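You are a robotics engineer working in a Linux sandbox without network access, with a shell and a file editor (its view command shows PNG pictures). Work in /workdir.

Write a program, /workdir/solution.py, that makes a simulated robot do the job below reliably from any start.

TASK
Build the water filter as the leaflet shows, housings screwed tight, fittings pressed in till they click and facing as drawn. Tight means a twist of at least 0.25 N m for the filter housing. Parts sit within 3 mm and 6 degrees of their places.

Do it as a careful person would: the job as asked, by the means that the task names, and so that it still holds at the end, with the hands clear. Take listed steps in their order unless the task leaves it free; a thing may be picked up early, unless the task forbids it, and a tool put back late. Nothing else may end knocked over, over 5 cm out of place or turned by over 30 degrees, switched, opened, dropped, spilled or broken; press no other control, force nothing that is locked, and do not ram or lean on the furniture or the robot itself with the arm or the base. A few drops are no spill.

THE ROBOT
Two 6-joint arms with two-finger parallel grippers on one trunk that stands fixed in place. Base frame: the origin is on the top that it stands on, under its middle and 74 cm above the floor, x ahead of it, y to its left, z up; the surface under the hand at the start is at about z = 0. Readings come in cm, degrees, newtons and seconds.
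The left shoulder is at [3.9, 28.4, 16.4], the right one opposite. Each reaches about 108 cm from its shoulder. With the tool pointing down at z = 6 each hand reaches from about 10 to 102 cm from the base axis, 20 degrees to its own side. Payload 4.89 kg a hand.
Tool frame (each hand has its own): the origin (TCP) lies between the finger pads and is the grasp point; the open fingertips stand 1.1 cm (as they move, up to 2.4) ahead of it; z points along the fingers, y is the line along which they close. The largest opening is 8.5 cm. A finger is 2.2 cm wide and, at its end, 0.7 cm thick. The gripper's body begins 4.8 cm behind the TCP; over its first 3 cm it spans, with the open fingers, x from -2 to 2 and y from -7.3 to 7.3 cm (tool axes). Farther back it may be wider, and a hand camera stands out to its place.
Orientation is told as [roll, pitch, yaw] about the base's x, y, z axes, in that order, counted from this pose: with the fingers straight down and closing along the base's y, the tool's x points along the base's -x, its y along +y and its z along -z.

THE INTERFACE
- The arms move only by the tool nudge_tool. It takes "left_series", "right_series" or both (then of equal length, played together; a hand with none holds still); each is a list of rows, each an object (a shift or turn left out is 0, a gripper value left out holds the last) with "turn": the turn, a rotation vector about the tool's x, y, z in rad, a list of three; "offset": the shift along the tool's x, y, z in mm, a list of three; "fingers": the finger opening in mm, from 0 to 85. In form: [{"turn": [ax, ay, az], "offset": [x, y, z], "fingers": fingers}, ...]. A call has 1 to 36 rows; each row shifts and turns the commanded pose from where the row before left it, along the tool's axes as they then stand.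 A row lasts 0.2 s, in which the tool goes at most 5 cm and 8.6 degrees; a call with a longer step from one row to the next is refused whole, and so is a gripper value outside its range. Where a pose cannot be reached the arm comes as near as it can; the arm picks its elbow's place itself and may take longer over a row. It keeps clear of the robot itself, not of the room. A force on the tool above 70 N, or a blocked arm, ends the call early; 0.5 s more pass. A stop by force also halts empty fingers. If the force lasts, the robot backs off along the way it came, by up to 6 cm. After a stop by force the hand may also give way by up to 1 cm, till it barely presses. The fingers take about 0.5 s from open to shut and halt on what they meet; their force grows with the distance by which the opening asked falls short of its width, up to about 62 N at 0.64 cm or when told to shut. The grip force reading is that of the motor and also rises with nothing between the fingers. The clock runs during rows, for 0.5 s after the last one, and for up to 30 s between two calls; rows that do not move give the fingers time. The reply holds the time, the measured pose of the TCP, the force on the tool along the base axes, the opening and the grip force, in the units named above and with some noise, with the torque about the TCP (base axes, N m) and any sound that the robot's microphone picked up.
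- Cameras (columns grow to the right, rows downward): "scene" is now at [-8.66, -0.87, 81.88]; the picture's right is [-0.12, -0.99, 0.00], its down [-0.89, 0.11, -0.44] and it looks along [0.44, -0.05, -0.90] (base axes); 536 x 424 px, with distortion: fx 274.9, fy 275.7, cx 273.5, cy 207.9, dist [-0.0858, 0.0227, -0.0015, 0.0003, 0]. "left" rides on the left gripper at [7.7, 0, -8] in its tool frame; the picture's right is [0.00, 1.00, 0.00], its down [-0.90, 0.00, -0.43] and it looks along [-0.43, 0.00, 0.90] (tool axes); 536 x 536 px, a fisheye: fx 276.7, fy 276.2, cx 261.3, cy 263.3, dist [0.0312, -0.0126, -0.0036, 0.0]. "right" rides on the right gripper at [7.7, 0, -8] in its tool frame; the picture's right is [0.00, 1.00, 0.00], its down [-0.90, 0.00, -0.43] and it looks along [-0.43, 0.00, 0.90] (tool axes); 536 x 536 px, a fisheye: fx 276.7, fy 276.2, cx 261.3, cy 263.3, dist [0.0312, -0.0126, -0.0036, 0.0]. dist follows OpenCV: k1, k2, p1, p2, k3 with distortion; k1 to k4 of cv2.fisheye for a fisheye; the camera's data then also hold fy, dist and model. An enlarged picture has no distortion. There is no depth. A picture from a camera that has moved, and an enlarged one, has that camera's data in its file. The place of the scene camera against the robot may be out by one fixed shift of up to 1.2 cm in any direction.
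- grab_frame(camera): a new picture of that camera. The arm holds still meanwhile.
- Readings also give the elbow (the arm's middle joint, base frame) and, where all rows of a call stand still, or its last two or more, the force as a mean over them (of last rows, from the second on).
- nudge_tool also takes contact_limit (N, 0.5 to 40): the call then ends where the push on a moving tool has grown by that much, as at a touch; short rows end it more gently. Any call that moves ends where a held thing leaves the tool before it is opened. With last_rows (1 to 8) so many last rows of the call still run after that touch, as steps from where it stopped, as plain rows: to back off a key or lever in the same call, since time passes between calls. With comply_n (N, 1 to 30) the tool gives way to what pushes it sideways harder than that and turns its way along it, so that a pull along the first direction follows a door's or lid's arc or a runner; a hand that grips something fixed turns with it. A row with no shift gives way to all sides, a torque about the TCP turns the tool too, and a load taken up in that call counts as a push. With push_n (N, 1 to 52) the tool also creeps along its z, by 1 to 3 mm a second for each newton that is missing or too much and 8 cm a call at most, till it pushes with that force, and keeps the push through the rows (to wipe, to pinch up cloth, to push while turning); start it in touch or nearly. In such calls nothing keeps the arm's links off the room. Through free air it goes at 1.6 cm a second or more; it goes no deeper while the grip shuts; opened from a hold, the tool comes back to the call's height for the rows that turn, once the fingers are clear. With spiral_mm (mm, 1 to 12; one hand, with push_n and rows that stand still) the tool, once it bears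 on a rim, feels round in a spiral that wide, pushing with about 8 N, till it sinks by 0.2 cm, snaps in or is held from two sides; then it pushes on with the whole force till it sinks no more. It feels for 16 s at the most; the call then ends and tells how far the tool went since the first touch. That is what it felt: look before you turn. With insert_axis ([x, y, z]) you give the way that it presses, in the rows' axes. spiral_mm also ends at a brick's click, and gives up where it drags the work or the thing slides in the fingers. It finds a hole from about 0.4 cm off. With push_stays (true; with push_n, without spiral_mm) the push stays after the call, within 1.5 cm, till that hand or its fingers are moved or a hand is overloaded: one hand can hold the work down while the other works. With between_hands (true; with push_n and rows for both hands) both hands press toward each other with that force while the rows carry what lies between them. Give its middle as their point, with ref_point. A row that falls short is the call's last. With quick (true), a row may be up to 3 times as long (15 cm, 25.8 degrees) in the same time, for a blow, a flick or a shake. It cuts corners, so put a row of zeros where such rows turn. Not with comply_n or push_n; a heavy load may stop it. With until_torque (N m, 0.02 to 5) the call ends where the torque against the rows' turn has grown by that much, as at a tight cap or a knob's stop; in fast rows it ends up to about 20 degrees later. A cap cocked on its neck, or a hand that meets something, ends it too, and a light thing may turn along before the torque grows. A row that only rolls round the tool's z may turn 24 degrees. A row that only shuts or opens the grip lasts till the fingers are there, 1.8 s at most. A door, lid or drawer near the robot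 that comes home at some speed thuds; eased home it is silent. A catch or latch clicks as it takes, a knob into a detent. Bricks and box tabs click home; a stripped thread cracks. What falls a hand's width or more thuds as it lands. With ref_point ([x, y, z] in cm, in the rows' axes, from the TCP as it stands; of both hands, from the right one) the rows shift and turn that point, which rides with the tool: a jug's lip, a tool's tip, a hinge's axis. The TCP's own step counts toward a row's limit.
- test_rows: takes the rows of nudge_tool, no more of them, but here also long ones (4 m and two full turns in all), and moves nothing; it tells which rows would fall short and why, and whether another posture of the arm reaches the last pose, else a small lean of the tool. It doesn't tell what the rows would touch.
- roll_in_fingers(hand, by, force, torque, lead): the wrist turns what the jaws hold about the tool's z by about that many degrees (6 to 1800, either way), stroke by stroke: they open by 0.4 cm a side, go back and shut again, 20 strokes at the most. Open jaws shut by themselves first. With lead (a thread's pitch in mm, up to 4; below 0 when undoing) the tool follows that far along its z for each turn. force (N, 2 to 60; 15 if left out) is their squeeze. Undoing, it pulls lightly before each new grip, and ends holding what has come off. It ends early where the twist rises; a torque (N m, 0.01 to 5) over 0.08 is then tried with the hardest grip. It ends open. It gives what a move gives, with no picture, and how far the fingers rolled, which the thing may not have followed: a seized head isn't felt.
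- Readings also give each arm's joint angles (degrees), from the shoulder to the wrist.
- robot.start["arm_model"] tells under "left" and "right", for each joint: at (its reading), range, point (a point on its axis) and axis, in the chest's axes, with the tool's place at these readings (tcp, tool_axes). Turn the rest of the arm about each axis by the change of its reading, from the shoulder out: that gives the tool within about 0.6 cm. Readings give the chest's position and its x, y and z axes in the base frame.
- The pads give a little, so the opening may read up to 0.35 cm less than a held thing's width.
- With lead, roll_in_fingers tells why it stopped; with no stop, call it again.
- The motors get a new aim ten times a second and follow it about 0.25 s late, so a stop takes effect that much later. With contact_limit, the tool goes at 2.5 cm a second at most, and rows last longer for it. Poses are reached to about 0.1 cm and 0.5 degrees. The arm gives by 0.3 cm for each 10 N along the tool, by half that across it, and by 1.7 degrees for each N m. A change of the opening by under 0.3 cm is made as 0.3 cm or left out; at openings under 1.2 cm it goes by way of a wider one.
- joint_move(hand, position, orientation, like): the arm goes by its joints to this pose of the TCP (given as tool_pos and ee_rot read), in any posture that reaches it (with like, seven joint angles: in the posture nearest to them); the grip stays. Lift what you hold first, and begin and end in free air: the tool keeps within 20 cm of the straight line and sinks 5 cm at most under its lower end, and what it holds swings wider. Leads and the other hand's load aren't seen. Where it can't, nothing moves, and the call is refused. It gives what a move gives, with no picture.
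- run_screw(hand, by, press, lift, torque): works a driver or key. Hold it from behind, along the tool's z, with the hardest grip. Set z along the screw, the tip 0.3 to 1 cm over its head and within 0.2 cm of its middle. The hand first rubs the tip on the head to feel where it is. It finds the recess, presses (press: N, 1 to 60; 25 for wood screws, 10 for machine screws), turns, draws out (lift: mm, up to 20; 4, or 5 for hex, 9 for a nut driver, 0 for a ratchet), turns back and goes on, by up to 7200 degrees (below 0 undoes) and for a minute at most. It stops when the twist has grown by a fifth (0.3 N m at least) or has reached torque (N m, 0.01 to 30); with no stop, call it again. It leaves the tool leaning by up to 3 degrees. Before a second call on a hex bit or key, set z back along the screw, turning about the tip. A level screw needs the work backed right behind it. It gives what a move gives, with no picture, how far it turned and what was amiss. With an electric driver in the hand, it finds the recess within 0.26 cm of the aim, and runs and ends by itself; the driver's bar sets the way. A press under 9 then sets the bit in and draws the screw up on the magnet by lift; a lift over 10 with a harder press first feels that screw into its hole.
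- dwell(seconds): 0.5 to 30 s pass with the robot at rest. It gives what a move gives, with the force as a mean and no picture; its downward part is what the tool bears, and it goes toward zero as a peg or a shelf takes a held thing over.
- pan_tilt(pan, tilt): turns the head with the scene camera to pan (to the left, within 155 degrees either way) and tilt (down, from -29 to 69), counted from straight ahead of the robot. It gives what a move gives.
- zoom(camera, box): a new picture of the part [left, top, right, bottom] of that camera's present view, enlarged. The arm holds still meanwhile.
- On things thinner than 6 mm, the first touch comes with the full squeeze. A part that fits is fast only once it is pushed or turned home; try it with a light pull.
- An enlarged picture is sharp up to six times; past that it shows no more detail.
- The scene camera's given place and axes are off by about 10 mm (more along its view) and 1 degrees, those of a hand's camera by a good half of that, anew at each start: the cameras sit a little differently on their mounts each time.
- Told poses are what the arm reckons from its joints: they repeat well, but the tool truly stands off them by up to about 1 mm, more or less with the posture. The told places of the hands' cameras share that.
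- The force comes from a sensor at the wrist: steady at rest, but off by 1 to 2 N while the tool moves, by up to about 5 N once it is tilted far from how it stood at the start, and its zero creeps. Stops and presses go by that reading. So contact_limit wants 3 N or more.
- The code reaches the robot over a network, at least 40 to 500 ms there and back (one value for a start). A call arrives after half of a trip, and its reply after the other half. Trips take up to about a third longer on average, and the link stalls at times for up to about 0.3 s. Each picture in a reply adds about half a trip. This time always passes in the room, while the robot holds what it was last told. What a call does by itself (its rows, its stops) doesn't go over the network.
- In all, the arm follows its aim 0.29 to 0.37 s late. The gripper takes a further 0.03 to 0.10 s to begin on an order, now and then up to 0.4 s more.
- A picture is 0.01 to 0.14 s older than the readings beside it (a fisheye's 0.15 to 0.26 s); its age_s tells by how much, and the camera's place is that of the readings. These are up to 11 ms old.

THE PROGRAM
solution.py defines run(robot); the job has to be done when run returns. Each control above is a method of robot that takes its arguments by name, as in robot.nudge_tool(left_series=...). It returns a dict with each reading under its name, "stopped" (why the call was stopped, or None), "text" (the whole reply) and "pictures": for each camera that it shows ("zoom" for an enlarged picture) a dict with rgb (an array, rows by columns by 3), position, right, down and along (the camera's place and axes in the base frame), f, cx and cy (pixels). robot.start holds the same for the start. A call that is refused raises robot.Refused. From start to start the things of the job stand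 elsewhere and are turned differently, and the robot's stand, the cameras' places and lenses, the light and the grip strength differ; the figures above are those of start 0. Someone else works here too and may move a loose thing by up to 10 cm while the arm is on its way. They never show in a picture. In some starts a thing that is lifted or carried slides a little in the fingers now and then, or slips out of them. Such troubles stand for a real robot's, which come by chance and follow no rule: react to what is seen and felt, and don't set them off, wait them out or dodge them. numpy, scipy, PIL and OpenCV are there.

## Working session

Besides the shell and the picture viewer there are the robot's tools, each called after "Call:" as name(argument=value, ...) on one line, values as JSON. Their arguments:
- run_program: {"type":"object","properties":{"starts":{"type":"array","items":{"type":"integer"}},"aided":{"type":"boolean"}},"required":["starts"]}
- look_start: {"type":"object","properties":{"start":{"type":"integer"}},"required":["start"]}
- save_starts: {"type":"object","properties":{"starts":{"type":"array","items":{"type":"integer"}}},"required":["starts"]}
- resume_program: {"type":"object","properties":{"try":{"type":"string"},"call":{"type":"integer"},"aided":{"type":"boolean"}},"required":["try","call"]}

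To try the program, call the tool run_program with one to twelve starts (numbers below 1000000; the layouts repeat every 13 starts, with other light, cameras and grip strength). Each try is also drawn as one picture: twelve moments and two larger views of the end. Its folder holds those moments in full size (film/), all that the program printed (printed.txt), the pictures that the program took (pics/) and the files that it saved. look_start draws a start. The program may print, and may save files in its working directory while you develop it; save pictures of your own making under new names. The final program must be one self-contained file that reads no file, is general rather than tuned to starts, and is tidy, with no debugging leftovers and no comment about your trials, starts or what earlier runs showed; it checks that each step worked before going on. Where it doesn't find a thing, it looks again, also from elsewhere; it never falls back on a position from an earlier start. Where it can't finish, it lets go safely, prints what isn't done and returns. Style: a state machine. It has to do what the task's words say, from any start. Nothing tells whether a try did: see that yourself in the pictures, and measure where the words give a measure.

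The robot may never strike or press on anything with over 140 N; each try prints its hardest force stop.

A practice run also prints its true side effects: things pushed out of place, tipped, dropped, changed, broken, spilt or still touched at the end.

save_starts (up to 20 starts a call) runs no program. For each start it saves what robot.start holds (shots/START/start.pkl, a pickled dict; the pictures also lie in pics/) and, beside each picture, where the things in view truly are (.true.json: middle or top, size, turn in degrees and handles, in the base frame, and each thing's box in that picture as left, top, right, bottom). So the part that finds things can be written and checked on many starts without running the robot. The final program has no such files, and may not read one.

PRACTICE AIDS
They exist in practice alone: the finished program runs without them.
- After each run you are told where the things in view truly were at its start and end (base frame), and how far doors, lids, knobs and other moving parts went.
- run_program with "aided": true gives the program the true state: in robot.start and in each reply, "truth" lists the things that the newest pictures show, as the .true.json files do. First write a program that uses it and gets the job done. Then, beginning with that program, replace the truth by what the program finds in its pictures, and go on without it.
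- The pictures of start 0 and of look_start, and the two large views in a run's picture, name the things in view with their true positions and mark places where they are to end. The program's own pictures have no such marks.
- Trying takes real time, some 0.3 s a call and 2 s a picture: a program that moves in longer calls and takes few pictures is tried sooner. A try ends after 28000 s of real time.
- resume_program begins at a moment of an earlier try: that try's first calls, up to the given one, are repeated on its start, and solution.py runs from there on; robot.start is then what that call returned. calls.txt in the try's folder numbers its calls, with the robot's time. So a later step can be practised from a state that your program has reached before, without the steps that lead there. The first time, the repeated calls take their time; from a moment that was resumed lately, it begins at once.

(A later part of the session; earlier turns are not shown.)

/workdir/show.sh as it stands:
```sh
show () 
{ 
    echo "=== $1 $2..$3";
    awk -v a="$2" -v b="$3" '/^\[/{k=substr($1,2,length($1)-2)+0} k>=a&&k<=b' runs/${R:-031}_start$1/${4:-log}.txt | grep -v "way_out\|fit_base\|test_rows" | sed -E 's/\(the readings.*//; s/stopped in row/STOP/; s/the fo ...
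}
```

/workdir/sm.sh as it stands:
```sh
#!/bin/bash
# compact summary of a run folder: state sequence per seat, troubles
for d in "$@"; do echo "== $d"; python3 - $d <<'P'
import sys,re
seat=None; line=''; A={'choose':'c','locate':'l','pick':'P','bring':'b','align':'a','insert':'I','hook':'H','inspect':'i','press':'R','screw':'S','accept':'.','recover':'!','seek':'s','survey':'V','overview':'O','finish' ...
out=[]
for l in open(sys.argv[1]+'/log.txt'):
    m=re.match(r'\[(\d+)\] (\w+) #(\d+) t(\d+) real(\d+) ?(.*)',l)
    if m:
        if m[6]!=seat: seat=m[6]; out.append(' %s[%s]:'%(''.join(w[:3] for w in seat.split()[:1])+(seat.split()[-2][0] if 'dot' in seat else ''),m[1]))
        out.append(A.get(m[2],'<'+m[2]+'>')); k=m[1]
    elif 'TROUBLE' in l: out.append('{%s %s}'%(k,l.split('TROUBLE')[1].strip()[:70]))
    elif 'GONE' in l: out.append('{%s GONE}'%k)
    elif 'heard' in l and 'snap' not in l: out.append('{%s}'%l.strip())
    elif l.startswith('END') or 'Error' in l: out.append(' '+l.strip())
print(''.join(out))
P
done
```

Call:
run_program(starts=[91,92,93,94,96,97,99,100,101,103], aided=true)

```text
start 91: the program ran to its end; ended at 1878 s after 1033 calls; force stops 0; side effects: none; picture: runs/041_start91/film.png
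truly, at the start (base frame, cm): water filter base middle [28.4, -3.1, 2.5], turned 160.0 degrees; red gasket middle [29.2, 36.3, 2.1], turned -90.0 degrees; white filter cartridge middle [44.5, 31.3, 5.3], turned 170.0 degrees; blue cartridge plug middle [50.1, 38.8, 1.4], turned 22.0 degrees; red gasket middle [29.2, 28.5, 2.1], turned -90.0 degrees; black filter cartridge middle [35.3, 30.7, 5.3], turned -177.0 degrees; blue cartridge plug middle [36.7, 24.6, 2.2], turned -139.0 degrees; red gasket middle [29.2, 20.7, 2.1], turned -90.0 degrees; green filter cartridge middle [39.7, 36.6, 5.3], turned 101.0 degrees; blue cartridge plug middle [39.3, 18.1, 2.2], turned -30.0 degrees; spout collar middle [29.2, -43.0, 2.3], turned -90.0 degrees; filter housing middle [44.8, -27.1, 6.0], turned -90.0 degrees; filter housing middle [44.8, -35.5, 6.0], turned -90.0 degrees; filter housing middle [46.2, -45.3, 3.7], turned 91.0 degrees; inlet elbow middle [35.5, -22.5, 1.4], turned 94.0 degrees; pressure gauge middle [31.1, -27.9, 1.9], turned 57.0 degrees
truly, at the end (base frame, cm): water filter base middle [28.4, -3.1, 2.5], turned 160.0 degrees; red gasket middle [20.4, -0.3, 3.4], turned -95.0 degrees; white filter cartridge middle [36.3, -6.0, 7.5], turned 163.0 degrees; blue cartridge plug middle [20.4, -0.2, 12.1], turned 9.0 degrees; red gasket middle [28.5, -3.2, 3.5], turned -94.0 degrees; black filter cartridge middle [28.4, -3.1, 7.5], turned 178.0 degrees; blue cartridge plug middle [36.4, -6.1, 12.1], turned -145.0 degrees; red gasket middle [36.5, -6.1, 3.4], turned -93.0 degrees; green filter cartridge middle [20.4, -0.2, 7.5], turned 111.0 degrees; blue cartridge plug middle [28.4, -3.1, 12.1], turned -35.0 degrees; spout collar middle [14.3, -0.1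, 3.7], turned -140.0 degrees; filter housing middle [28.4, -3.1, 8.7], turned -99.0 degrees; filter housing middle [36.4, -6.0, 8.7], turned -100.0 degrees; filter housing middle [20.4, -0.2, 8.7], turned 65.0 degrees; inlet elbow middle [43.6, -6.1, 5.5], turned 159.0 degrees; pressure gauge middle [41.0, -10.3, 6.4], turned 161.0 degrees
The filter is built.
END todo 0 troubles 1 real 2528

start 92: the program ran to its end; ended at 1760 s after 1108 calls; force stops 0; side effects: none; picture: runs/041_start92/film.png
truly, at the start (base frame, cm): water filter base middle [31.8, -1.1, 2.5], turned -142.0 degrees; red gasket middle [29.2, 36.3, 2.1], turned -90.0 degrees; white filter cartridge middle [44.5, 28.5, 5.3], turned -90.0 degrees; blue cartridge plug middle [36.8, 36.3, 2.4], turned -90.0 degrees; red gasket middle [29.2, 28.5, 2.1], turned -90.0 degrees; black filter cartridge middle [44.8, 23.1, 5.3], turned -48.0 degrees; blue cartridge plug middle [50.9, 32.5, 1.2], turned -146.0 degrees; red gasket middle [29.2, 20.7, 2.1], turned -90.0 degrees; green filter cartridge middle [42.3, 37.7, 5.3], turned 35.0 degrees; blue cartridge plug middle [36.8, 20.7, 2.4], turned -90.0 degrees; spout collar middle [29.0, -42.6, 2.3], turned -83.0 degrees; filter housing middle [43.5, -27.3, 3.7], turned -108.0 degrees; filter housing middle [41.4, -35.7, 3.7], turned -172.0 degrees; filter housing middle [48.6, -45.2, 3.6], turned -83.0 degrees; inlet elbow middle [48.2, -33.9, 1.9], turned 75.0 degrees; pressure gauge middle [31.1, -37.6, 1.9], turned -127.0 degrees
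truly, at the end (base frame, cm): water filter base middle [31.7, -1.1, 2.5], turned -142.0 degrees; red gasket middle [25.0, -6.4, 3.4], turned -87.0 degrees; white filter cartridge middle [38.5, 4.1, 7.5], turned -97.0 degrees; blue cartridge plug middle [38.5, 4.0, 12.1], turned -103.0 degrees; red gasket middle [31.8, -1.1, 3.5], turned -99.0 degrees; black filter cartridge middle [31.7, -1.1, 7.5], turned -55.0 degrees; blue cartridge plug middle [25.0, -6.4, 12.1], turned -143.0 degrees; red gasket middle [38.5, 4.0, 3.4], turned -98.0 degrees; green filter cartridge middle [25.0, -6.3, 7.5], turned 29.0 degrees; blue cartridge plug middle [31.7, -1.2, 12.1], turned -98.0 degrees; spout collar middle [21.6, -11.5, 3.7], turned 179.0 degrees; filter housing middle [31.7, -1.1, 8.7], turned -152.0 degrees; filter housing middle [25.0, -6.3, 8.7], turned -163.0 degrees; filter housing middle [38.4, 4.1, 8.7], turned 32.0 degrees; inlet elbow middle [42.4, 10.1, 5.5], turned -143.0 degrees; pressure gauge middle [44.5, 5.7, 6.4], turned -143.0 degrees
The filter is built.
END todo 0 troubles 2 real 2574

start 93: the program ran to its end; ended at 1588 s after 911 calls; force stops 0; side effects: none; picture: runs/041_start93/film.png
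truly, at the start (base frame, cm): water filter base middle [28.1, -1.3, 2.5], turned -36.0 degrees; red gasket middle [30.5, 35.8, 2.1], turned -91.0 degrees; white filter cartridge middle [49.0, 25.1, 5.3], turned -40.0 degrees; blue cartridge plug middle [43.2, 36.5, 2.2], turned -176.0 degrees; red gasket middle [30.4, 28.0, 2.1], turned -91.0 degrees; black filter cartridge middle [41.7, 17.8, 5.3], turned -171.0 degrees; blue cartridge plug middle [42.7, 25.2, 2.2], turned 14.0 degrees; red gasket middle [30.3, 20.2, 2.1], turned -91.0 degrees; green filter cartridge middle [36.7, 45.3, 1.6], turned -3.0 degrees; blue cartridge plug middle [48.5, 36.3, 2.2], turned -61.0 degrees; spout collar middle [29.2, -43.0, 2.3], turned -90.0 degrees; filter housing middle [47.1, -24.6, 3.7], turned -111.0 degrees; filter housing middle [46.7, -36.3, 3.7], turned 126.0 degrees; filter housing middle [49.2, -44.7, 3.7], turned 6.0 degrees; inlet elbow middle [29.2, -28.4, 3.5], turned -90.0 degrees; pressure gauge middle [30.3, -37.1, 1.9], turned 82.0 degrees
truly, at the end (base frame, cm): water filter base middle [27.9, -1.5, 2.5], turned -36.0 degrees; red gasket middle [21.1, 3.5, 3.4], turned -97.0 degrees; white filter cartridge middle [21.0, 3.6, 7.5], turned -45.0 degrees; blue cartridge plug middle [27.9, -1.5, 12.1], turned 167.0 degrees; red gasket middle [34.8, -6.5, 3.4], turned -96.0 degrees; black filter cartridge middle [27.9, -1.4, 7.5], turned -177.0 degrees; blue cartridge plug middle [34.8, -6.5, 12.1], turned -9.0 degrees; red gasket middle [28.0, -1.5, 3.4], turned -96.0 degrees; green filter cartridge middle [34.8, -6.5, 7.5], turned -6.0 degrees; blue cartridge plug middle [21.0, 3.5, 12.1], turned -60.0 degrees; spout collar middle [40.6, -8.3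, 3.7], turned -171.0 degrees; filter housing middle [34.8, -6.5, 8.7], turned 5.0 degrees; filter housing middle [21.0, 3.5, 8.7], turned -147.0 degrees; filter housing middle [27.9, -1.5, 8.7], turned 2.0 degrees; inlet elbow middle [14.1, 5.6, 5.5], turned -37.0 degrees; pressure gauge middle [17.7, 8.9, 6.4], turned -36.0 degrees
The filter is built.
END todo 0 troubles 0 real 2349

start 94: the program ran to its end; ended at 1692 s after 1053 calls; force stops 0; side effects: none; picture: runs/041_start94/film.png
truly, at the start (base frame, cm): water filter base middle [25.4, -2.2, 2.5], turned -146.0 degrees; red gasket middle [29.2, 34.5, 2.1], turned -88.0 degrees; white filter cartridge middle [47.2, 27.8, 5.3], turned 47.0 degrees; blue cartridge plug middle [40.4, 32.8, 2.2], turned 16.0 degrees; red gasket middle [29.5, 26.7, 2.1], turned -88.0 degrees; black filter cartridge middle [43.9, 21.2, 5.3], turned 6.0 degrees; blue cartridge plug middle [37.1, 26.9, 2.4], turned -88.0 degrees; red gasket middle [29.8, 18.9, 2.1], turned -88.0 degrees; green filter cartridge middle [46.3, 44.9, 1.7], turned 0.0 degrees; blue cartridge plug middle [37.3, 20.9, 2.2], turned 179.0 degrees; spout collar middle [29.5, -40.9, 2.3], turned -93.0 degrees; filter housing middle [45.4, -24.2, 3.7], turned 169.0 degrees; filter housing middle [45.5, -34.4, 6.0], turned -93.0 degrees; filter housing middle [46.6, -46.2, 3.7], turned -71.0 degrees; inlet elbow middle [32.1, -26.6, 1.9], turned 89.0 degrees; pressure gauge middle [29.9, -33.4, 4.4], turned -93.0 degrees
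truly, at the end (base frame, cm): water filter base middle [25.4, -2.2, 2.5], turned -147.0 degrees; red gasket middle [25.5, -2.3, 3.4], turned -84.0 degrees; white filter cartridge middle [32.4, 2.4, 7.5], turned 50.0 degrees; blue cartridge plug middle [32.5, 2.4, 12.1], turned 10.0 degrees; red gasket middle [32.5, 2.3, 3.4], turned -82.0 degrees; black filter cartridge middle [25.4, -2.2, 7.5], turned 8.0 degrees; blue cartridge plug middle [25.4, -2.3, 12.1], turned -89.0 degrees; red gasket middle [18.3, -7.0, 3.4], turned -87.0 degrees; green filter cartridge middle [18.2, -6.9, 7.5], turned 55.0 degrees; blue cartridge plug middle [18.3, -6.8, 12.1], turned -178.0 degrees; spout collar middle [14.5, -11.7, 3.7], turned -105.0 degrees; filter housing middle [25.4, -2.2, 8.7], turned -91.0 degrees; filter housing middle [32.5, 2.4, 8.7], turned -95.0 degrees; filter housing middle [18.3, -6.9, 8.7], turned 32.0 degrees; inlet elbow middle [36.9, 8.2, 5.5], turned -147.0 degrees; pressure gauge middle [38.7, 3.6, 6.4], turned -146.0 degrees
The filter is built.
END todo 0 troubles 0 real 2480

start 96: the program ran to its end; ended at 1489 s after 963 calls; force stops 0; side effects: none; picture: runs/041_start96/film.png
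truly, at the start (base frame, cm): water filter base middle [32.2, -5.8, 2.5], turned -160.0 degrees; red gasket middle [29.1, 34.4, 2.1], turned -85.0 degrees; white filter cartridge middle [45.9, 24.8, 5.3], turned -49.0 degrees; blue cartridge plug middle [36.7, 35.1, 2.4], turned -85.0 degrees; red gasket middle [29.7, 26.7, 2.1], turned -85.0 degrees; black filter cartridge middle [45.5, 16.5, 5.3], turned -109.0 degrees; blue cartridge plug middle [43.5, 36.8, 2.2], turned -84.0 degrees; red gasket middle [30.4, 18.9, 2.1], turned -85.0 degrees; green filter cartridge middle [48.6, 36.6, 5.3], turned 84.0 degrees; blue cartridge plug middle [37.9, 19.5, 2.4], turned -85.0 degrees; spout collar middle [29.8, -42.5, 2.3], turned -93.0 degrees; filter housing middle [46.1, -27.3, 6.0], turned -93.0 degrees; filter housing middle [48.4, -35.4, 3.7], turned 42.0 degrees; filter housing middle [44.2, -45.9, 3.7], turned 92.0 degrees; inlet elbow middle [32.2, -27.7, 1.9], turned 96.0 degrees; pressure gauge middle [32.6, -35.4, 1.9], turned -8.0 degrees
truly, at the end (base frame, cm): water filter base middle [31.9, -5.8, 2.5], turned -160.0 degrees; red gasket middle [31.9, -5.9, 3.4], turned -81.0 degrees; white filter cartridge middle [39.9, -2.8, 7.5], turned -44.0 degrees; blue cartridge plug middle [39.9, -2.9, 12.1], turned -86.0 degrees; red gasket middle [24.0, -8.8, 3.4], turned -80.0 degrees; black filter cartridge middle [31.9, -5.8, 7.5], turned -103.0 degrees; blue cartridge plug middle [31.9, -5.7, 12.1], turned -79.0 degrees; red gasket middle [39.9, -2.9, 3.4], turned -79.0 degrees; green filter cartridge middle [24.0, -8.7, 7.5], turned 89.0 degrees; blue cartridge plug middle [24.0, -8.7, 12.1], turned -90.0 degrees; spout collar middle [19.2, -12.6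, 3.7], turned -103.0 degrees; filter housing middle [39.9, -2.9, 8.7], turned -92.0 degrees; filter housing middle [31.9, -5.8, 8.7], turned -76.0 degrees; filter housing middle [23.9, -8.8, 8.7], turned -92.0 degrees; inlet elbow middle [45.5, 1.8, 5.5], turned -159.0 degrees; pressure gauge middle [46.1, -3.1, 6.4], turned -160.0 degrees
The filter is built.
END todo 0 troubles 0 real 2258

start 97: the program ran to its end; ended at 1726 s after 1065 calls; force stops 0; side effects: none; picture: runs/041_start97/film.png
truly, at the start (base frame, cm): water filter base middle [25.2, -6.2, 2.5], turned 161.0 degrees; red gasket middle [25.2, 36.7, 2.1], turned -89.0 degrees; white filter cartridge middle [39.3, 28.0, 5.3], turned 20.0 degrees; blue cartridge plug middle [34.4, 40.5, 2.2], turned 94.0 degrees; red gasket middle [25.4, 28.9, 2.1], turned -89.0 degrees; black filter cartridge middle [38.3, 21.4, 5.3], turned -119.0 degrees; blue cartridge plug middle [33.0, 29.1, 2.4], turned -89.0 degrees; red gasket middle [25.5, 21.1, 2.1], turned -89.0 degrees; green filter cartridge middle [33.7, 34.3, 5.3], turned 78.0 degrees; blue cartridge plug middle [32.2, 24.2, 2.2], turned -77.0 degrees; spout collar middle [24.2, -43.0, 2.3], turned -90.0 degrees; filter housing middle [32.7, -45.4, 3.7], turned -32.0 degrees; filter housing middle [38.0, -27.0, 3.7], turned 129.0 degrees; filter housing middle [43.2, -43.3, 3.7], turned 172.0 degrees; inlet elbow middle [39.5, -34.3, 1.9], turned -47.0 degrees; pressure gauge middle [27.0, -26.9, 1.9], turned 174.0 degrees
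truly, at the end (base frame, cm): water filter base middle [25.2, -6.3, 2.5], turned 161.0 degrees; red gasket middle [17.2, -3.6, 3.5], turned -159.0 degrees; white filter cartridge middle [33.2, -9.0, 7.5], turned 14.0 degrees; blue cartridge plug middle [25.2, -6.3, 12.1], turned 91.0 degrees; red gasket middle [25.2, -6.4, 3.4], turned -93.0 degrees; black filter cartridge middle [25.1, -6.3, 7.5], turned -124.0 degrees; blue cartridge plug middle [33.2, -9.0, 12.1], turned -87.0 degrees; red gasket middle [33.3, -9.1, 3.5], turned -93.0 degrees; green filter cartridge middle [17.1, -3.5, 7.5], turned 34.0 degrees; blue cartridge plug middle [17.2, -3.6, 12.1], turned -111.0 degrees; spout collar middle [10.9, -3.5, 3.7], turned -139.0 degrees; filter housing middle [33.2, -9.1, 8.7], turned 83.0 degrees; filter housing middle [25.2, -6.3, 8.7], turned -158.0 degrees; filter housing middle [17.1, -3.6, 8.7], turned 111.0 degrees; inlet elbow middle [40.5, -9.0, 5.5], turned 161.0 degrees; pressure gauge middle [37.9, -13.2, 6.4], turned 161.0 degrees
The filter is built.
END todo 0 troubles 2 real 2540

start 99: the program ran to its end; ended at 1902 s after 1096 calls; force stops 0; side effects: none; picture: runs/041_start99/film.png
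truly, at the start (base frame, cm): water filter base middle [31.3, 5.3, 2.5], turned 19.0 degrees; red gasket middle [29.9, 45.6, 2.1], turned -88.0 degrees; white filter cartridge middle [49.2, 48.5, 5.3], turned 2.0 degrees; blue cartridge plug middle [37.2, 47.7, 2.2], turned -133.0 degrees; red gasket middle [30.2, 37.9, 2.1], turned -88.0 degrees; black filter cartridge middle [47.4, 20.8, 1.7], turned 3.0 degrees; blue cartridge plug middle [36.9, 36.6, 2.2], turned -34.0 degrees; red gasket middle [30.6, 30.1, 2.1], turned -88.0 degrees; green filter cartridge middle [42.7, 43.2, 5.3], turned -169.0 degrees; blue cartridge plug middle [42.6, 35.2, 2.2], turned -84.0 degrees; spout collar middle [29.1, -33.0, 2.3], turned -87.0 degrees; filter housing middle [47.7, -2.7, 2.7], turned -132.0 degrees; filter housing middle [44.3, -24.6, 6.0], turned -87.0 degrees; filter housing middle [46.7, -36.2, 3.7], turned -96.0 degrees; inlet elbow middle [31.0, -17.3, 1.9], turned -64.0 degrees; pressure gauge middle [29.0, -22.8, 1.9], turned 68.0 degrees
truly, at the end (base frame, cm): water filter base middle [31.2, 5.2, 2.5], turned 19.0 degrees; red gasket middle [39.3, 8.0, 3.4], turned -82.0 degrees; white filter cartridge middle [23.2, 2.5, 7.5], turned 22.0 degrees; blue cartridge plug middle [31.2, 5.2, 12.1], turned -133.0 degrees; red gasket middle [23.2, 2.4, 3.5], turned -84.0 degrees; black filter cartridge middle [31.2, 5.3, 7.5], turned 16.0 degrees; blue cartridge plug middle [23.2, 2.4, 12.1], turned -55.0 degrees; red gasket middle [31.3, 5.2, 3.4], turned -80.0 degrees; green filter cartridge middle [39.2, 8.1, 7.5], turned -164.0 degrees; blue cartridge plug middle [39.2, 8.0, 12.1], turned -90.0 degrees; spout collar middle [44.1, 11.9, 3.7], turned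 66.0 degrees; filter housing middle [39.2, 8.0, 8.7], turned 157.0 degrees; filter housing middle [23.2, 2.4, 8.7], turned -86.0 degrees; filter housing middle [31.2, 5.2, 8.7], turned 30.0 degrees; inlet elbow middle [17.5, -2.1, 5.5], turned 20.0 degrees; pressure gauge middle [16.9, 2.8, 6.4], turned 19.0 degrees
The filter is built.
END todo 0 troubles 2 real 2592

start 100: the program ran to its end; ended at 1637 s after 984 calls; force stops 0; side effects: none; picture: runs/041_start100/film.png
truly, at the start (base frame, cm): water filter base middle [26.2, -2.7, 2.5], turned -39.0 degrees; red gasket middle [29.2, 36.3, 2.1], turned -90.0 degrees; white filter cartridge middle [47.8, 27.6, 5.3], turned -91.0 degrees; blue cartridge plug middle [39.3, 30.7, 2.2], turned 174.0 degrees; red gasket middle [29.2, 28.5, 2.1], turned -90.0 degrees; black filter cartridge middle [43.1, 19.5, 5.3], turned -101.0 degrees; blue cartridge plug middle [36.8, 25.7, 2.2], turned -21.0 degrees; red gasket middle [29.2, 20.7, 2.1], turned -90.0 degrees; green filter cartridge middle [44.0, 40.2, 5.3], turned -168.0 degrees; blue cartridge plug middle [50.2, 34.5, 1.2], turned -28.0 degrees; spout collar middle [29.2, -43.0, 2.3], turned -90.0 degrees; filter housing middle [43.7, -25.1, 3.7], turned -14.0 degrees; filter housing middle [47.8, -33.4, 3.7], turned -173.0 degrees; filter housing middle [47.5, -44.2, 3.7], turned 29.0 degrees; inlet elbow middle [33.8, -23.0, 1.4], turned 111.0 degrees; pressure gauge middle [40.9, -44.5, 1.9], turned 8.0 degrees
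truly, at the end (base frame, cm): water filter base middle [26.1, -2.8, 2.5], turned -39.0 degrees; red gasket middle [32.8, -8.1, 3.4], turned -82.0 degrees; white filter cartridge middle [19.4, 2.5, 7.5], turned -98.0 degrees; blue cartridge plug middle [19.4, 2.5, 12.1], turned 176.0 degrees; red gasket middle [26.2, -2.8, 3.4], turned -85.0 degrees; black filter cartridge middle [26.1, -2.7, 7.5], turned -95.0 degrees; blue cartridge plug middle [26.1, -2.7, 12.1], turned -15.0 degrees; red gasket middle [19.4, 2.5, 3.5], turned -84.0 degrees; green filter cartridge middle [32.7, -8.0, 7.5], turned -160.0 degrees; blue cartridge plug middle [32.7, -8.1, 12.1], turned -32.0 degrees; spout collar middle [38.5, -10.1, 3.7], turned -174.0 degrees; filter housing middle [26.1, -2.8, 8.7], turned 74.0 degrees; filter housing middle [32.7, -8.1, 8.7], turned -44.0 degrees; filter housing middle [19.5, 2.5, 8.7], turned 76.0 degrees; inlet elbow middle [12.6, 5.0, 5.5], turned -39.0 degrees; pressure gauge middle [16.4, 8.0, 6.4], turned -38.0 degrees
The filter is built.
END todo 0 troubles 0 real 2422

start 101: the program ran to its end; ended at 1670 s after 966 calls; force stops 0; side effects: none; picture: runs/041_start101/film.png
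truly, at the start (base frame, cm): water filter base middle [32.0, -1.6, 2.5], turned -20.0 degrees; red gasket middle [29.5, 33.2, 2.1], turned -91.0 degrees; white filter cartridge middle [44.7, 25.3, 5.3], turned -91.0 degrees; blue cartridge plug middle [39.7, 37.1, 2.2], turned -42.0 degrees; red gasket middle [29.4, 25.4, 2.1], turned -91.0 degrees; black filter cartridge middle [41.7, 7.0, 1.7], turned -177.0 degrees; blue cartridge plug middle [50.3, 28.2, 1.2], turned 92.0 degrees; red gasket middle [29.3, 17.6, 2.1], turned -91.0 degrees; green filter cartridge middle [38.4, 19.8, 5.3], turned -102.0 degrees; blue cartridge plug middle [50.4, 36.4, 1.2], turned -168.0 degrees; spout collar middle [32.4, -46.7, 2.3], turned -89.0 degrees; filter housing middle [44.3, -29.4, 3.7], turned -88.0 degrees; filter housing middle [47.8, -38.9, 6.0], turned -89.0 degrees; filter housing middle [53.9, -49.4, 3.4], turned 1.0 degrees; inlet elbow middle [35.4, -32.9, 1.9], turned -159.0 degrees; pressure gauge middle [33.0, -27.9, 1.9], turned 90.0 degrees
truly, at the end (base frame, cm): water filter base middle [32.0, -1.7, 2.5], turned -20.0 degrees; red gasket middle [40.0, -4.6, 3.4], turned -96.0 degrees; white filter cartridge middle [24.0, 1.3, 7.5], turned -96.0 degrees; blue cartridge plug middle [24.0, 1.3, 12.1], turned -48.0 degrees; red gasket middle [32.0, -1.7, 3.5], turned -96.0 degrees; black filter cartridge middle [31.9, -1.6, 7.5], turned 118.0 degrees; blue cartridge plug middle [31.9, -1.7, 12.1], turned 95.0 degrees; red gasket middle [24.1, 1.2, 3.4], turned -95.0 degrees; green filter cartridge middle [39.9, -4.6, 7.5], turned -107.0 degrees; blue cartridge plug middle [39.9, -4.6, 12.1], turned -167.0 degrees; spout collar middle [46.1, -4.7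, 3.7], turned 26.0 degrees; filter housing middle [32.0, -1.7, 8.7], turned -99.0 degrees; filter housing middle [24.0, 1.3, 8.7], turned -100.0 degrees; filter housing middle [40.0, -4.6, 8.7], turned -148.0 degrees; inlet elbow middle [16.7, 1.4, 5.5], turned -20.0 degrees; pressure gauge middle [19.4, 5.5, 6.4], turned -20.0 degrees
The filter is built.
END todo 0 troubles 0 real 2397

start 103: the program ran to its end; ended at 1984 s after 1160 calls; force stops 0; side effects: none; picture: runs/041_start103/film.png
truly, at the start (base frame, cm): water filter base middle [29.3, 5.9, 2.5], turned -32.0 degrees; red gasket middle [29.2, 46.3, 2.1], turned -90.0 degrees; white filter cartridge middle [47.4, 40.9, 5.3], turned -21.0 degrees; blue cartridge plug middle [35.5, 40.7, 2.2], turned -157.0 degrees; red gasket middle [29.2, 38.5, 2.1], turned -90.0 degrees; black filter cartridge middle [39.6, 26.9, 5.3], turned -133.0 degrees; blue cartridge plug middle [41.7, 47.7, 2.2], turned 43.0 degrees; red gasket middle [29.2, 30.7, 2.1], turned -90.0 degrees; green filter cartridge middle [46.6, 27.5, 5.3], turned 12.0 degrees; blue cartridge plug middle [42.3, 41.8, 2.2], turned -92.0 degrees; spout collar middle [29.5, -34.7, 2.3], turned -90.0 degrees; filter housing middle [45.2, -18.9, 6.0], turned -90.0 degrees; filter housing middle [49.3, -28.7, 3.7], turned 10.0 degrees; filter housing middle [41.9, -37.1, 3.7], turned -114.0 degrees; inlet elbow middle [33.9, -12.4, 0.9], turned -58.0 degrees; pressure gauge middle [32.9, -20.0, 1.9], turned -20.0 degrees
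truly, at the end (base frame, cm): water filter base middle [29.2, 5.7, 2.5], turned -31.0 degrees; red gasket middle [29.2, 5.7, 3.4], turned -91.0 degrees; white filter cartridge middle [21.9, 10.2, 7.5], turned -25.0 degrees; blue cartridge plug middle [21.9, 10.3, 12.1], turned -161.0 degrees; red gasket middle [36.5, 1.3, 3.4], turned -91.0 degrees; black filter cartridge middle [29.1, 5.8, 7.5], turned -120.0 degrees; blue cartridge plug middle [29.2, 5.7, 12.1], turned 44.0 degrees; red gasket middle [22.0, 10.1, 3.5], turned -91.0 degrees; green filter cartridge middle [36.4, 1.4, 7.5], turned 12.0 degrees; blue cartridge plug middle [36.4, 1.4, 12.1], turned -87.0 degrees; spout collar middle [42.4, 0.1, 3.7], turned 13.0 degrees; filter housing middle [21.9, 10.2, 8.7], turned -98.0 degrees; filter housing middle [36.4, 1.3, 8.7], turned 67.0 degrees; filter housing middle [29.2, 5.7, 8.7], turned 142.0 degrees; inlet elbow middle [14.8, 11.7, 5.5], turned -31.0 degrees; pressure gauge middle [18.2, 15.2, 6.4], turned -31.0 degrees
The filter is built.
END todo 0 troubles 2 real 2817
```

```bash
cd /workdir; ./sm.sh runs/041_start*; for d in runs/041_start*; do echo $d; awk '/^\[/{s=$0} /seen/{if (s ~ /spout|knob|collar/) print s, $0}' $d/log.txt | cut -c1-200; done
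```

```text
== runs/041_start100
 gasw[0]:OVsclPbaHriRi. gasb[14]:clPbaHriRi. gasg[26]:clPbaHriRi. whiw[38]:clPbaIri. blab[48]:clPbaIri. greg[58]:clPbaIrilPbaIri. pluw[75]:clPbaIuri. plub[86]:clPbaIuri. plug[97]:clPbaIuri. houw[108]:clPbaIriS. houb[119]:clPbaIriS. houg[130]:clPbaIriS. gau[141]:clPbaIrclPbaIuri. elb[159]:clPbaIrclPbaIrclPbaIuri. kno[184]:clPbaIuri. col[195]:clPbaIri. spo[205]:clPbaIuri. [216]:F END todo 0 troubles 0 t1637 real2422
== runs/041_start101
 gasw[0]:OVsclPbaHriRi. gasb[14]:clPbaHriRi. gasg[26]:clPbaHriRi. whiw[38]:clPbaIri. blab[48]:clPbaIri. greg[58]:clPbaIri. pluw[68]:clPbaIuri. plub[79]:clPbaIuri. plug[90]:clPbaIuri. houw[101]:clPbaIriS. houb[112]:clPbaIriS. houg[123]:clPbaIriS. gau[134]:clPbaIrclPbaIuri. elb[152]:clPbaIrclPbaIrclPbaIuri. kno[177]:clPbaIuri. col[188]:clPbaIri. spo[198]:clPbaIuri. [209]:F END todo 0 troubles 0 t1670 real2397
== runs/041_start103
 gasw[0]:OVsclPbaHriRi. gasb[14]:clPbaHriRi. gasg[26]:clP{29 the part has slipped out}!ssclPbaHriRi. whiw[44]:clPbaIri. blab[54]:clPbaIri. greg[64]:clPbaIri. pluw[74]:clPbaIuri. plub[85]:clP{88 the part is no longer where it was}!clssclPbaIuri. plug[104]:clPbaIuri. houw[115]:clPbaIriS. houb[126]:clPbaIriS. houg[137]:clPbaIriS. gau[148]:clPbaIrclPbaIrclPbaIurilssclssclPbaIrclPbaIuri. elb[196]:clPbaIrclPbaIrclPbaIuri. kno[221]:clPbaIuri. col[232]:clPbaIri. spo[242]:clPbaIuri. [253]:F END todo 0 troubles 2 t1984 real2817
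== runs/041_start91
 gasw[0]:OVsclPbaHriRi. gasb[14]:clPbaHriRi. gasg[26]:clPbaHriRi. whiw[38]:clPbaIri. blab[48]:clPbaIri. greg[58]:clPbaIri. pluw[68]:clPbaIuri. plub[79]:clPbaIuri. plug[90]:clPbaIuri. houw[101]:clPbaIriS. houb[112]:clPbaIriS. houg[123]:clPbaIriS. gau[134]:clPbaIrclPbaIrclPbaIuri. elb[159]:clssclPba{168 the part met something on its way down}!baIrclPbaIrclPbaIuri. kno[191]:clPbaIuri. col[202]:clPbaIri. spo[212]:clPbaIuri. [223]:F END todo 0 troubles 1 t1878 real2528
== runs/041_start92
 gasw[0]:OVsclPbaHriRi. gasb[14]:clPbaHriRi. gasg[26]:clP{29 the fingers did not shut on the part as planned}!clP{33 the part has slipped out}!ssclPbaHriRi. whiw[48]:clPbaIri. blab[58]:clPbaIri. greg[68]:clPbaIri. pluw[78]:clPbaIuri. plub[89]:clPbaIuri. plug[100]:clPbaIuri. houw[111]:clPbaIriS. houb[122]:clPbaIrclPbaIriS. houg[140]:clPbaIrclPbaIriS. gau[158]:clPbaIrclPbaIrclPbaIuri. elb[183]:clPbaIrclPbaIrclPbaIuri. kno[208]:clPbaIuri. col[219]:clPbaIri. spo[229]:clPbaIuri. [240]:F END todo 0 troubles 2 t1760 real2574
== runs/041_start93
 gasw[0]:OVsclPbaHriRi. gasb[14]:clPbaHriRi. gasg[26]:clPbaHriRi. whiw[38]:clPbaIri. blab[48]:clPbaIri. greg[58]:clPbaIri. pluw[68]:clPbaIuri. plub[79]:clPbaIuri. plug[90]:clPbaIuri. houw[101]:clPbaIriS. houb[112]:clPbaIriS. houg[123]:clPbaIriS. gau[134]:clPbaIrclPbaIuri. elb[152]:clPbaIuri. kno[163]:clPbaIuri. col[174]:clPbaIri. spo[184]:clPbaIuri. [195]:F END todo 0 troubles 0 t1588 real2349
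== runs/041_start94
 gasw[0]:OVsclPbaHriRi. gasb[14]:clPbaHriRi. gasg[26]:clPbaHriRi. whiw[38]:clPbaIri. blab[48]:clPbaIri. greg[58]:clPbaIrilPbaIri. pluw[75]:clPbaIuri. plub[86]:clPbaIuri. plug[97]:clPbaIuri. houw[108]:clPbaIriS. houb[119]:clssssssclPbaIriS. houg[138]:clPbaIrclPbaIriS. gau[156]:clPbaIuri. elb[167]:clPbaIrclPbaIrclPbaIuri. kno[192]:clPbaIuri. col[203]:clPbaIri. spo[213]:clPbaIuri. [224]:F END todo 0 troubles 0 t1692 real2480
== runs/041_start96
 gasw[0]:OVsclPbaHriRi. gasb[14]:clPbaHriRi. gasg[26]:clPbaHriRi. whiw[38]:clPbaIri. blab[48]:clPbaIri. greg[58]:clPbaIri. pluw[68]:clPbaIuri. plub[79]:clPbaIuri. plug[90]:clPbaIuri. houw[101]:clPbaIriS. houb[112]:clPbaIriS. houg[123]:clPbaIriS. gau[134]:clPbaIrclPbaIuri. elb[152]:clPbaIrclPbaIrclPbaIuri. kno[177]:clPbaIuri. col[188]:clPbaIri. spo[198]:clPbaIuri. [209]:F END todo 0 troubles 0 t1489 real2258
== runs/041_start97
 gasw[0]:OVsclPbaHriRi. gasb[14]:clPbaHriRi. gasg[26]:clPb{30 the move ended early: stopped in row 8 (right hand): the held thing le}!ssclP{36 the fingers did not shut on the part as planned}!clPbaHriRi. whiw[49]:clPbaIri. blab[59]:clPbaIri. greg[69]:clPbaIri. pluw[79]:clPbaIuri. plub[90]:clPbaIuri. plug[101]:clPbaIuri. houw[112]:clPbaIriS. houb[123]:clPbaIriS. houg[134]:clPbaIriS. gau[145]:clPbaIrclPbaIuri. elb[163]:clPbaIrclPbaIrclPbaIrclPbaIuri. kno[195]:clPbaIuri. col[206]:clPbaIri. spo[216]:clPbaIuri. [227]:F END todo 0 troubles 2 t1726 real2540
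== runs/041_start99
 gasw[0]:OVsclPbaHriRi. gasb[14]:clPbaHriRi. gasg[26]:clPbaHriRi. whiw[38]:clPbaIri. blab[48]:clPb{heard thud #269}{52 the move ended early: stopped in row 5 (left hand): the held thing lef}!ssclPbaIri. greg[65]:clPbaIri. pluw[75]:clP{78 the part is no longer where it was}!clssclPbaIuri. plub[94]:clPbaIuri. plug[105]:clPbaIuri. houw[116]:clPbaIriS. houb[127]:clPbaIriS. houg[138]:clPbaIrclPbaIriS. gau[156]:clPbaIrclPbaIrclPbaIuri. elb[181]:clPbaIrclPbaIrclPbaIuri. kno[206]:clPbaIuri. col[217]:clPbaIri. spo[227]:clPbaIuri. [238]:F END todo 0 troubles 2 t1902 real2592
runs/041_start100
[193] inspect #899 t1500 real2278 knob       seen 0.73 [ 35.57 -13.84   3.84] t0.0 y-39 off [ 0. -0. -0.] yawerr 0.0 
[203] inspect #938 t1571 real2350 collar       seen 0.83 [ 38.52 -10.15   3.2 ] t0.0 y-39 off [ 0.01  0.   -0.  ] yawerr 0.0 | true [38.5, -10.1, 3.7] t0 y-174.0 err [ 0.02 -0.05 -0.02]
[214] inspect #978 t1628 real2415 spout       seen 0.79 [ 38.44 -10.17   3.29] t0.0 y-39 off [-0.03 -0.18 -0.11] yawerr -0.3 
runs/041_start101
[186] inspect #886 t1548 real2272 knob       seen 0.78 [44.5  -9.09  3.85] t0.0 y-20 off [ 0. -0. -0.] yawerr 0.0 
[196] inspect #923 t1608 real2332 collar       seen 0.81 [46.07 -4.65  3.24] t1.4 y-20 off [-0.05 -0.01  0.03] yawerr 0.0 | true [46.1, -4.7, 3.7] t0 y26.0 err [-0.03  0.07  0.01]
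[207] inspect #960 t1661 real2390 spout       seen 0.76 [46.1  -4.64  3.41] t0.0 y-21 off [0.02 0.05 0.  ] yawerr -1.0 
runs/041_start103
[230] inspect #1079 t1873 real2697 knob       seen 0.75 [40.   -3.93  3.83] t0.0 y-31 off [ 0.  0. -0.] yawerr 0.0 
[240] inspect #1115 t1927 real2753 collar       seen 0.82 [42.43  0.16  3.15] t1.1 y-31 off [-0.02  0.05 -0.04] yawerr 0.0 | true [42.4, 0.1, 3.7] t0 y13.0 err [ 0.03  0.06 -0.07]
[251] inspect #1154 t1977 real2811 spout       seen 0.81 [42.34  0.15  3.31] t0.1 y-31 off [-0.14 -0.   -0.09] yawerr 0.6 
runs/041_start91
[200] inspect #942 t1700 real2365 knob       seen 0.74 [15.89  4.3   3.74] t0.3 y160 off [-0.  -0.  -0.1] yawerr 0.0 
[210] inspect #982 t1782 real2438 collar       seen 0.92 [14.32 -0.14  3.2 ] t0.0 y160 off [ 0.  0. -0.] yawerr 0.0 | true [14.3, -0.1, 3.7] t0 y-140.0 err [ 0.02 -0.04 -0.03]
[221] inspect #1026 t1862 real2517 spout       seen 0.81 [14.23 -0.12  3.36] t0.3 y159 off [ 0.02  0.07 -0.03] yawerr -0.7 
runs/041_start92
[217] inspect #1023 t1625 real2426 knob       seen 0.78 [18.71 -7.76  3.85] t0.0 y-142 off [-0. -0. -0.] yawerr 0.0 
[227] inspect #1062 t1698 real2499 collar       seen 0.81 [ 21.6  -11.51   3.15] t2.7 y-142 off [ 0.04 -0.02 -0.06] yawerr 0.0 | true [21.6, -11.5, 3.7] t0 y179.0 err [-0.02 -0.02 -0.08]
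[238] inspect #1102 t1753 real2569 spout       seen 0.70 [ 21.57 -11.49   3.41] t0.0 y-141 off [ 0.01 -0.    0.  ] yawerr -0.2 
runs/041_start93
[172] inspect #824 t1449 real2209 knob       seen 0.72 [ 37.98 -12.1    3.68] t1.4 y-36 off [ 0.03  0.03 -0.16] yawerr 0.0 
[182] inspect #864 t1522 real2279 collar       seen 0.85 [40.65 -8.28  3.17] t1.8 y-36 off [ 0.   -0.03 -0.02] yawerr 0.0 | true [40.6, -8.3, 3.7] t0 y-171.0 err [ 0.06  0.01 -0.05]
[193] inspect #905 t1579 real2342 spout       seen 0.83 [40.56 -8.23  3.4 ] t0.0 y-36 off [ 0.01  0.01 -0.  ] yawerr -0.5 
runs/041_start94
[201] inspect #962 t1524 real2298 knob       seen 0.78 [11.96 -7.86  3.84] t0.0 y-147 off [-0. -0. -0.] yawerr 0.0 
[211] inspect #1003 t1600 real2392 collar       seen 0.82 [ 14.57 -11.76   3.27] t1.1 y-147 off [0.01 0.01 0.06] yawerr 0.0 | true [14.5, -11.7, 3.7] t0 y-105.0 err [ 0.06 -0.06  0.04]
[222] inspect #1045 t1668 real2464 spout       seen 0.80 [ 14.49 -11.78   3.4 ] t0.0 y-146 off [-0.02  0.03  0.  ] yawerr 0.5 
runs/041_start96
[186] inspect #875 t1352 real2113 knob       seen 0.85 [17.55 -8.26  3.83] t0.0 y-160 off [-0. -0. -0.] yawerr 0.0 
[196] inspect #913 t1407 real2175 collar       seen 0.91 [ 19.13 -12.58   3.19] t0.5 y-160 off [-0.02  0.06 -0.  ] yawerr 0.0 | true [19.2, -12.6, 3.7] t0 y-103.0 err [-0.06  0.01 -0.04]
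[207] inspect #956 t1475 real2248 spout       seen 0.91 [ 19.19 -12.65   3.39] t0.0 y-159 off [-0.01  0.02  0.  ] yawerr 0.6 
runs/041_start97
[204] inspect #976 t1576 real2396 knob       seen 0.71 [12.59  0.96  3.85] t0.0 y161 off [ 0.  0. -0.] yawerr 0.0 
[214] inspect #1016 t1644 real2465 collar       seen 0.77 [10.98 -3.52  3.11] t1.0 y161 off [-0.02  0.05 -0.1 ] yawerr 0.0 | true [10.9, -3.5, 3.7] t0 y-139.0 err [ 0.08 -0.01 -0.12]
[225] inspect #1058 t1710 real2529 spout       seen 0.80 [10.98 -3.47  3.39] t0.5 y161 off [ 0.07  0.11 -0.01] yawerr 0.3 
runs/041_start99
[215] inspect #1012 t1769 real2457 knob       seen 0.76 [45.6   7.41  3.84] t0.0 y19 off [-0.  0. -0.] yawerr 0.0 
[225] inspect #1049 t1832 real2520 collar       seen 0.85 [44.01 11.86  3.24] t1.9 y19 off [-0.01  0.05  0.05] yawerr 0.0 | true [44.1, 11.9, 3.7] t0 y66.0 err [-0.07 -0.04  0.02]
[236] inspect #1090 t1894 real2586 spout       seen 0.87 [44.1  11.83  3.4 ] t0.0 y17 off [-0.03  0.08  0.  ] yawerr -1.7 
```

View /workdir/runs/041_start91/film.png

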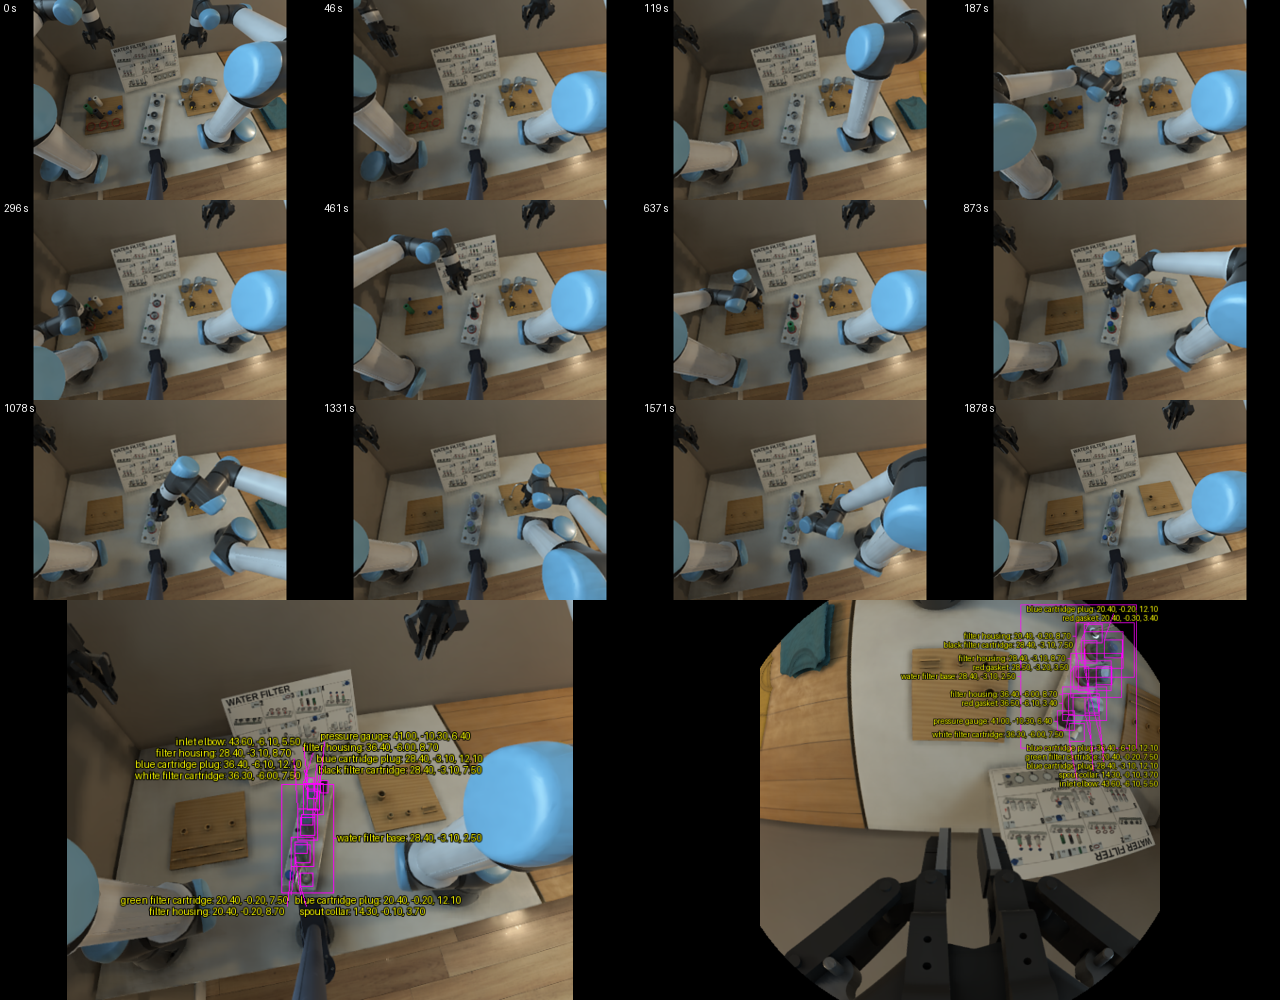

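```bash
cd /workdir; export R=041; source show.sh; show 103 26 30 log 220; show 103 164 186 log 220
```

```text
=== 103 26..30
[26] sight #154 t237 real634 gasket at the green dot
      follow_base True 0.84 [29.24  5.88 -0.01] t0.0 y-32 | true [29.3, 5.9] y-32.0 
[27] choose #160 t243 real640 gasket at the green dot
[28] locate #160 t243 real640 gasket at the green dot
      detect ['gasket'] any=(False,)
          gasket 0.85 [29.21 38.47  1.8 ] t0.0 y-0 | true [29.2, 38.5, 2.1] t0 y-90.0 err [ 0.01 -0.03 -0.05] 
[29] pick #166 t251 real647 gasket at the green dot
      first_move gasket n5 1.98 left w0.72 gcost0.00 lean0 open2.3 -> gasket at the green dot lean0 
      fit in pick moved [-0.02  0.01  0.  ] [-0. -0.  0.] agree 0.82 vis 0.80 0.82 | true [29.2, 38.5, 2.1] t0 y-90.0 err [-0.01 -0.02 -0.05]
  !!! TROUBLE the part has slipped out
[30] recover #177 t266 real662 gasket at the green dot
=== 103 164..186
[164] locate #791 t1306 real1974 gauge
      detect ['gauge'] any=(False,)
          gauge 0.82 [ 29.62 -27.13   1.36] t0.0 y-59 | true [29.6, -27.2, 4.4] t0 y31.0 err [0.02 0.07 0.01] (3.1s)
[165] pick #802 t1323 real1991 gauge
      first_move gauge n25 1.35 left w1.70 gcost0.00 lean0 open3.3 -> gauge lean0 
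      fit in pick moved [ 0.01 -0.09  0.  ] [0.  0.  0.1] agree 0.80 vis 0.94 0.72 | true [29.6, -27.2, 4.4] t0 y31.0 err [ 0.03 -0.02  0.01]
      measure_grip 0.77 d[-0.05 -0.01 -0.  ] r[ 0.2 -0.4 -0.3] w1.80 at [ 29.66 -27.17   4.62] t0.5 y-59 | true [29.6, -27.2, 7.7] t0 y31.0 err [ 0.04  0.01 -0.03] 
[166] bring #814 t1346 real2008 gauge
      first_move gauge n2 1.35 left w1.70 gcost0.00 lean0 open1.7 -> gauge lean0 
      measure_grip 0.71 d[-0.88  0.    0.14] r[  0.3 -12.7  -0.1] w1.80 at [18.74 14.83 14.88] t12.6 y-121 | true [18.0, 15.3, 17.7] t1 y-31.0 err [ 0.18 -0.11  0.15] 
[167] align #818 t1354 real2020 gauge
      measure_grip 0.69 d[-0.88  0.    0.15] r[  0.3 -12.7  -0.1] w1.80 at [18.21 15.38  5.07] t0.2 y-121 | true [18.0, 15.5, 8.0] t13 y-31.0 err [ 0.22 -0.12  0.11] 
      refit moved [ 0.03 -0.08 -0.  ] score 0.75 vis 0.28 
[168] insert #822 t1364 real2029 gauge
[169] push #824 t1371 real2049 gauge
[170] release #827 t1376 real2066 gauge
      release at [17.73 15.41  3.58] t1.9 y-121 height 0.19 
[171] inspect #829 t1379 real2071 gauge
      follow_base True 0.80 [29.21  5.87 -0.01] t0.0 y-31 | true [29.2, 5.8] y-31.0 
      seen 0.19 [18.28 15.38  3.91] t0.9 y-124 off [0.1  0.1  0.52] yawerr -3.2 | true [45.2, 21.3, 1.5] t68 y14.0 err [-26.89  -5.95   5.45]
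[172] locate #833 t1383 real2075 gauge
      detect ['gauge'] any=(False,) (3.0s)
      detect ['gauge'] any=(True,) (3.9s)
[173] seek #842 t1397 real2094 gauge
      detect ['gauge'] any=(False,) (4.5s)
      detect ['gauge'] any=(True,)
          gauge 0.62 [26.39 35.17  1.51] t29.9 y180 | true [45.2, 21.3, 1.5] t68 y14.0 err [-17.88  12.68   2.66] (48.0s)
[174] seek #851 t1414 real2169 gauge
[175] choose #851 t1414 real2169 gauge
[176] locate #851 t1414 real2169 gauge
      detect ['gauge'] any=(False,) (2.9s)
      detect ['gauge'] any=(True,) (3.9s)
[177] seek #860 t1456 real2201 gauge
      detect ['gauge'] any=(False,) (4.5s)
      detect ['gauge'] any=(True,)
          gauge 0.73 [47.9  22.03 -0.  ] t66.6 y-76 | true [45.2, 21.3, 1.5] t68 y14.0 err [-0.01  0.03 -0.29] (40.8s)
[178] seek #869 t1471 real2263 gauge
[179] choose #869 t1471 real2263 gauge
[180] locate #869 t1471 real2263 gauge
      detect ['gauge'] any=(False,)
          gauge 0.73 [47.97 22.    0.48] t70.5 y-75 | true [45.2, 21.3, 1.5] t68 y14.0 err [-0.01 -0.04 -0.  ] (3.1s)
[181] pick #878 t1514 real2292 gauge
      first_move gauge n336 3.38 left w1.70 gcost0.00 lean40 open3.3 -> holder lean30 
      fit in pick moved [ 0.    0.08 -0.  ] [-0.  -0.  -0.5] agree 0.78 vis 1.00 0.73 | true [45.2, 21.3, 1.5] t68 y14.0 err [-0.    0.05 -0.  ]
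      measure_grip 0.77 d[ 0.06 -0.01 -0.03] r[-0.4  0.4  0.2] w1.80 at [47.93 22.13  3.74] t70.7 y-75 | true [45.2, 21.4, 4.7] t68 y14.0 err [-0.05  0.01  0.05] 
[182] bring #890 t1542 real2312 gauge
      first_move gauge n55 2.87 left w1.70 gcost0.00 lean40 open1.7 -> holder lean30 
      measure_grip 0.77 d[ 0.06 -0.   -0.04] r[-0.4  0.3  0.2] w1.80 at [ 29.54 -27.1    4.1 ] t0.2 y150 | true [29.6, -27.1, 7.1] t3 y-121.0 err [-0.06  0.    0.04] 
[183] align #895 t1556 real2328 gauge
      measure_grip 0.81 d[ 0.05 -0.   -0.04] r[-0.4  0.2  0.2] w1.80 at [ 29.68 -27.18   3.04] t0.3 y150 | true [29.7, -27.2, 6.0] t3 y-120.0 err [-0.03  0.02  0.08] 
      refit moved [-0.03 -0.03 -0.05] score 0.76 vis 0.69 
[184] insert #899 t1560 real2333 gauge
[185] release #901 t1580 real2365 gauge
      release at [ 29.54 -27.23   1.48] t0.3 y148 height 0.08 
[186] choose #903 t1584 real2368 gauge
```

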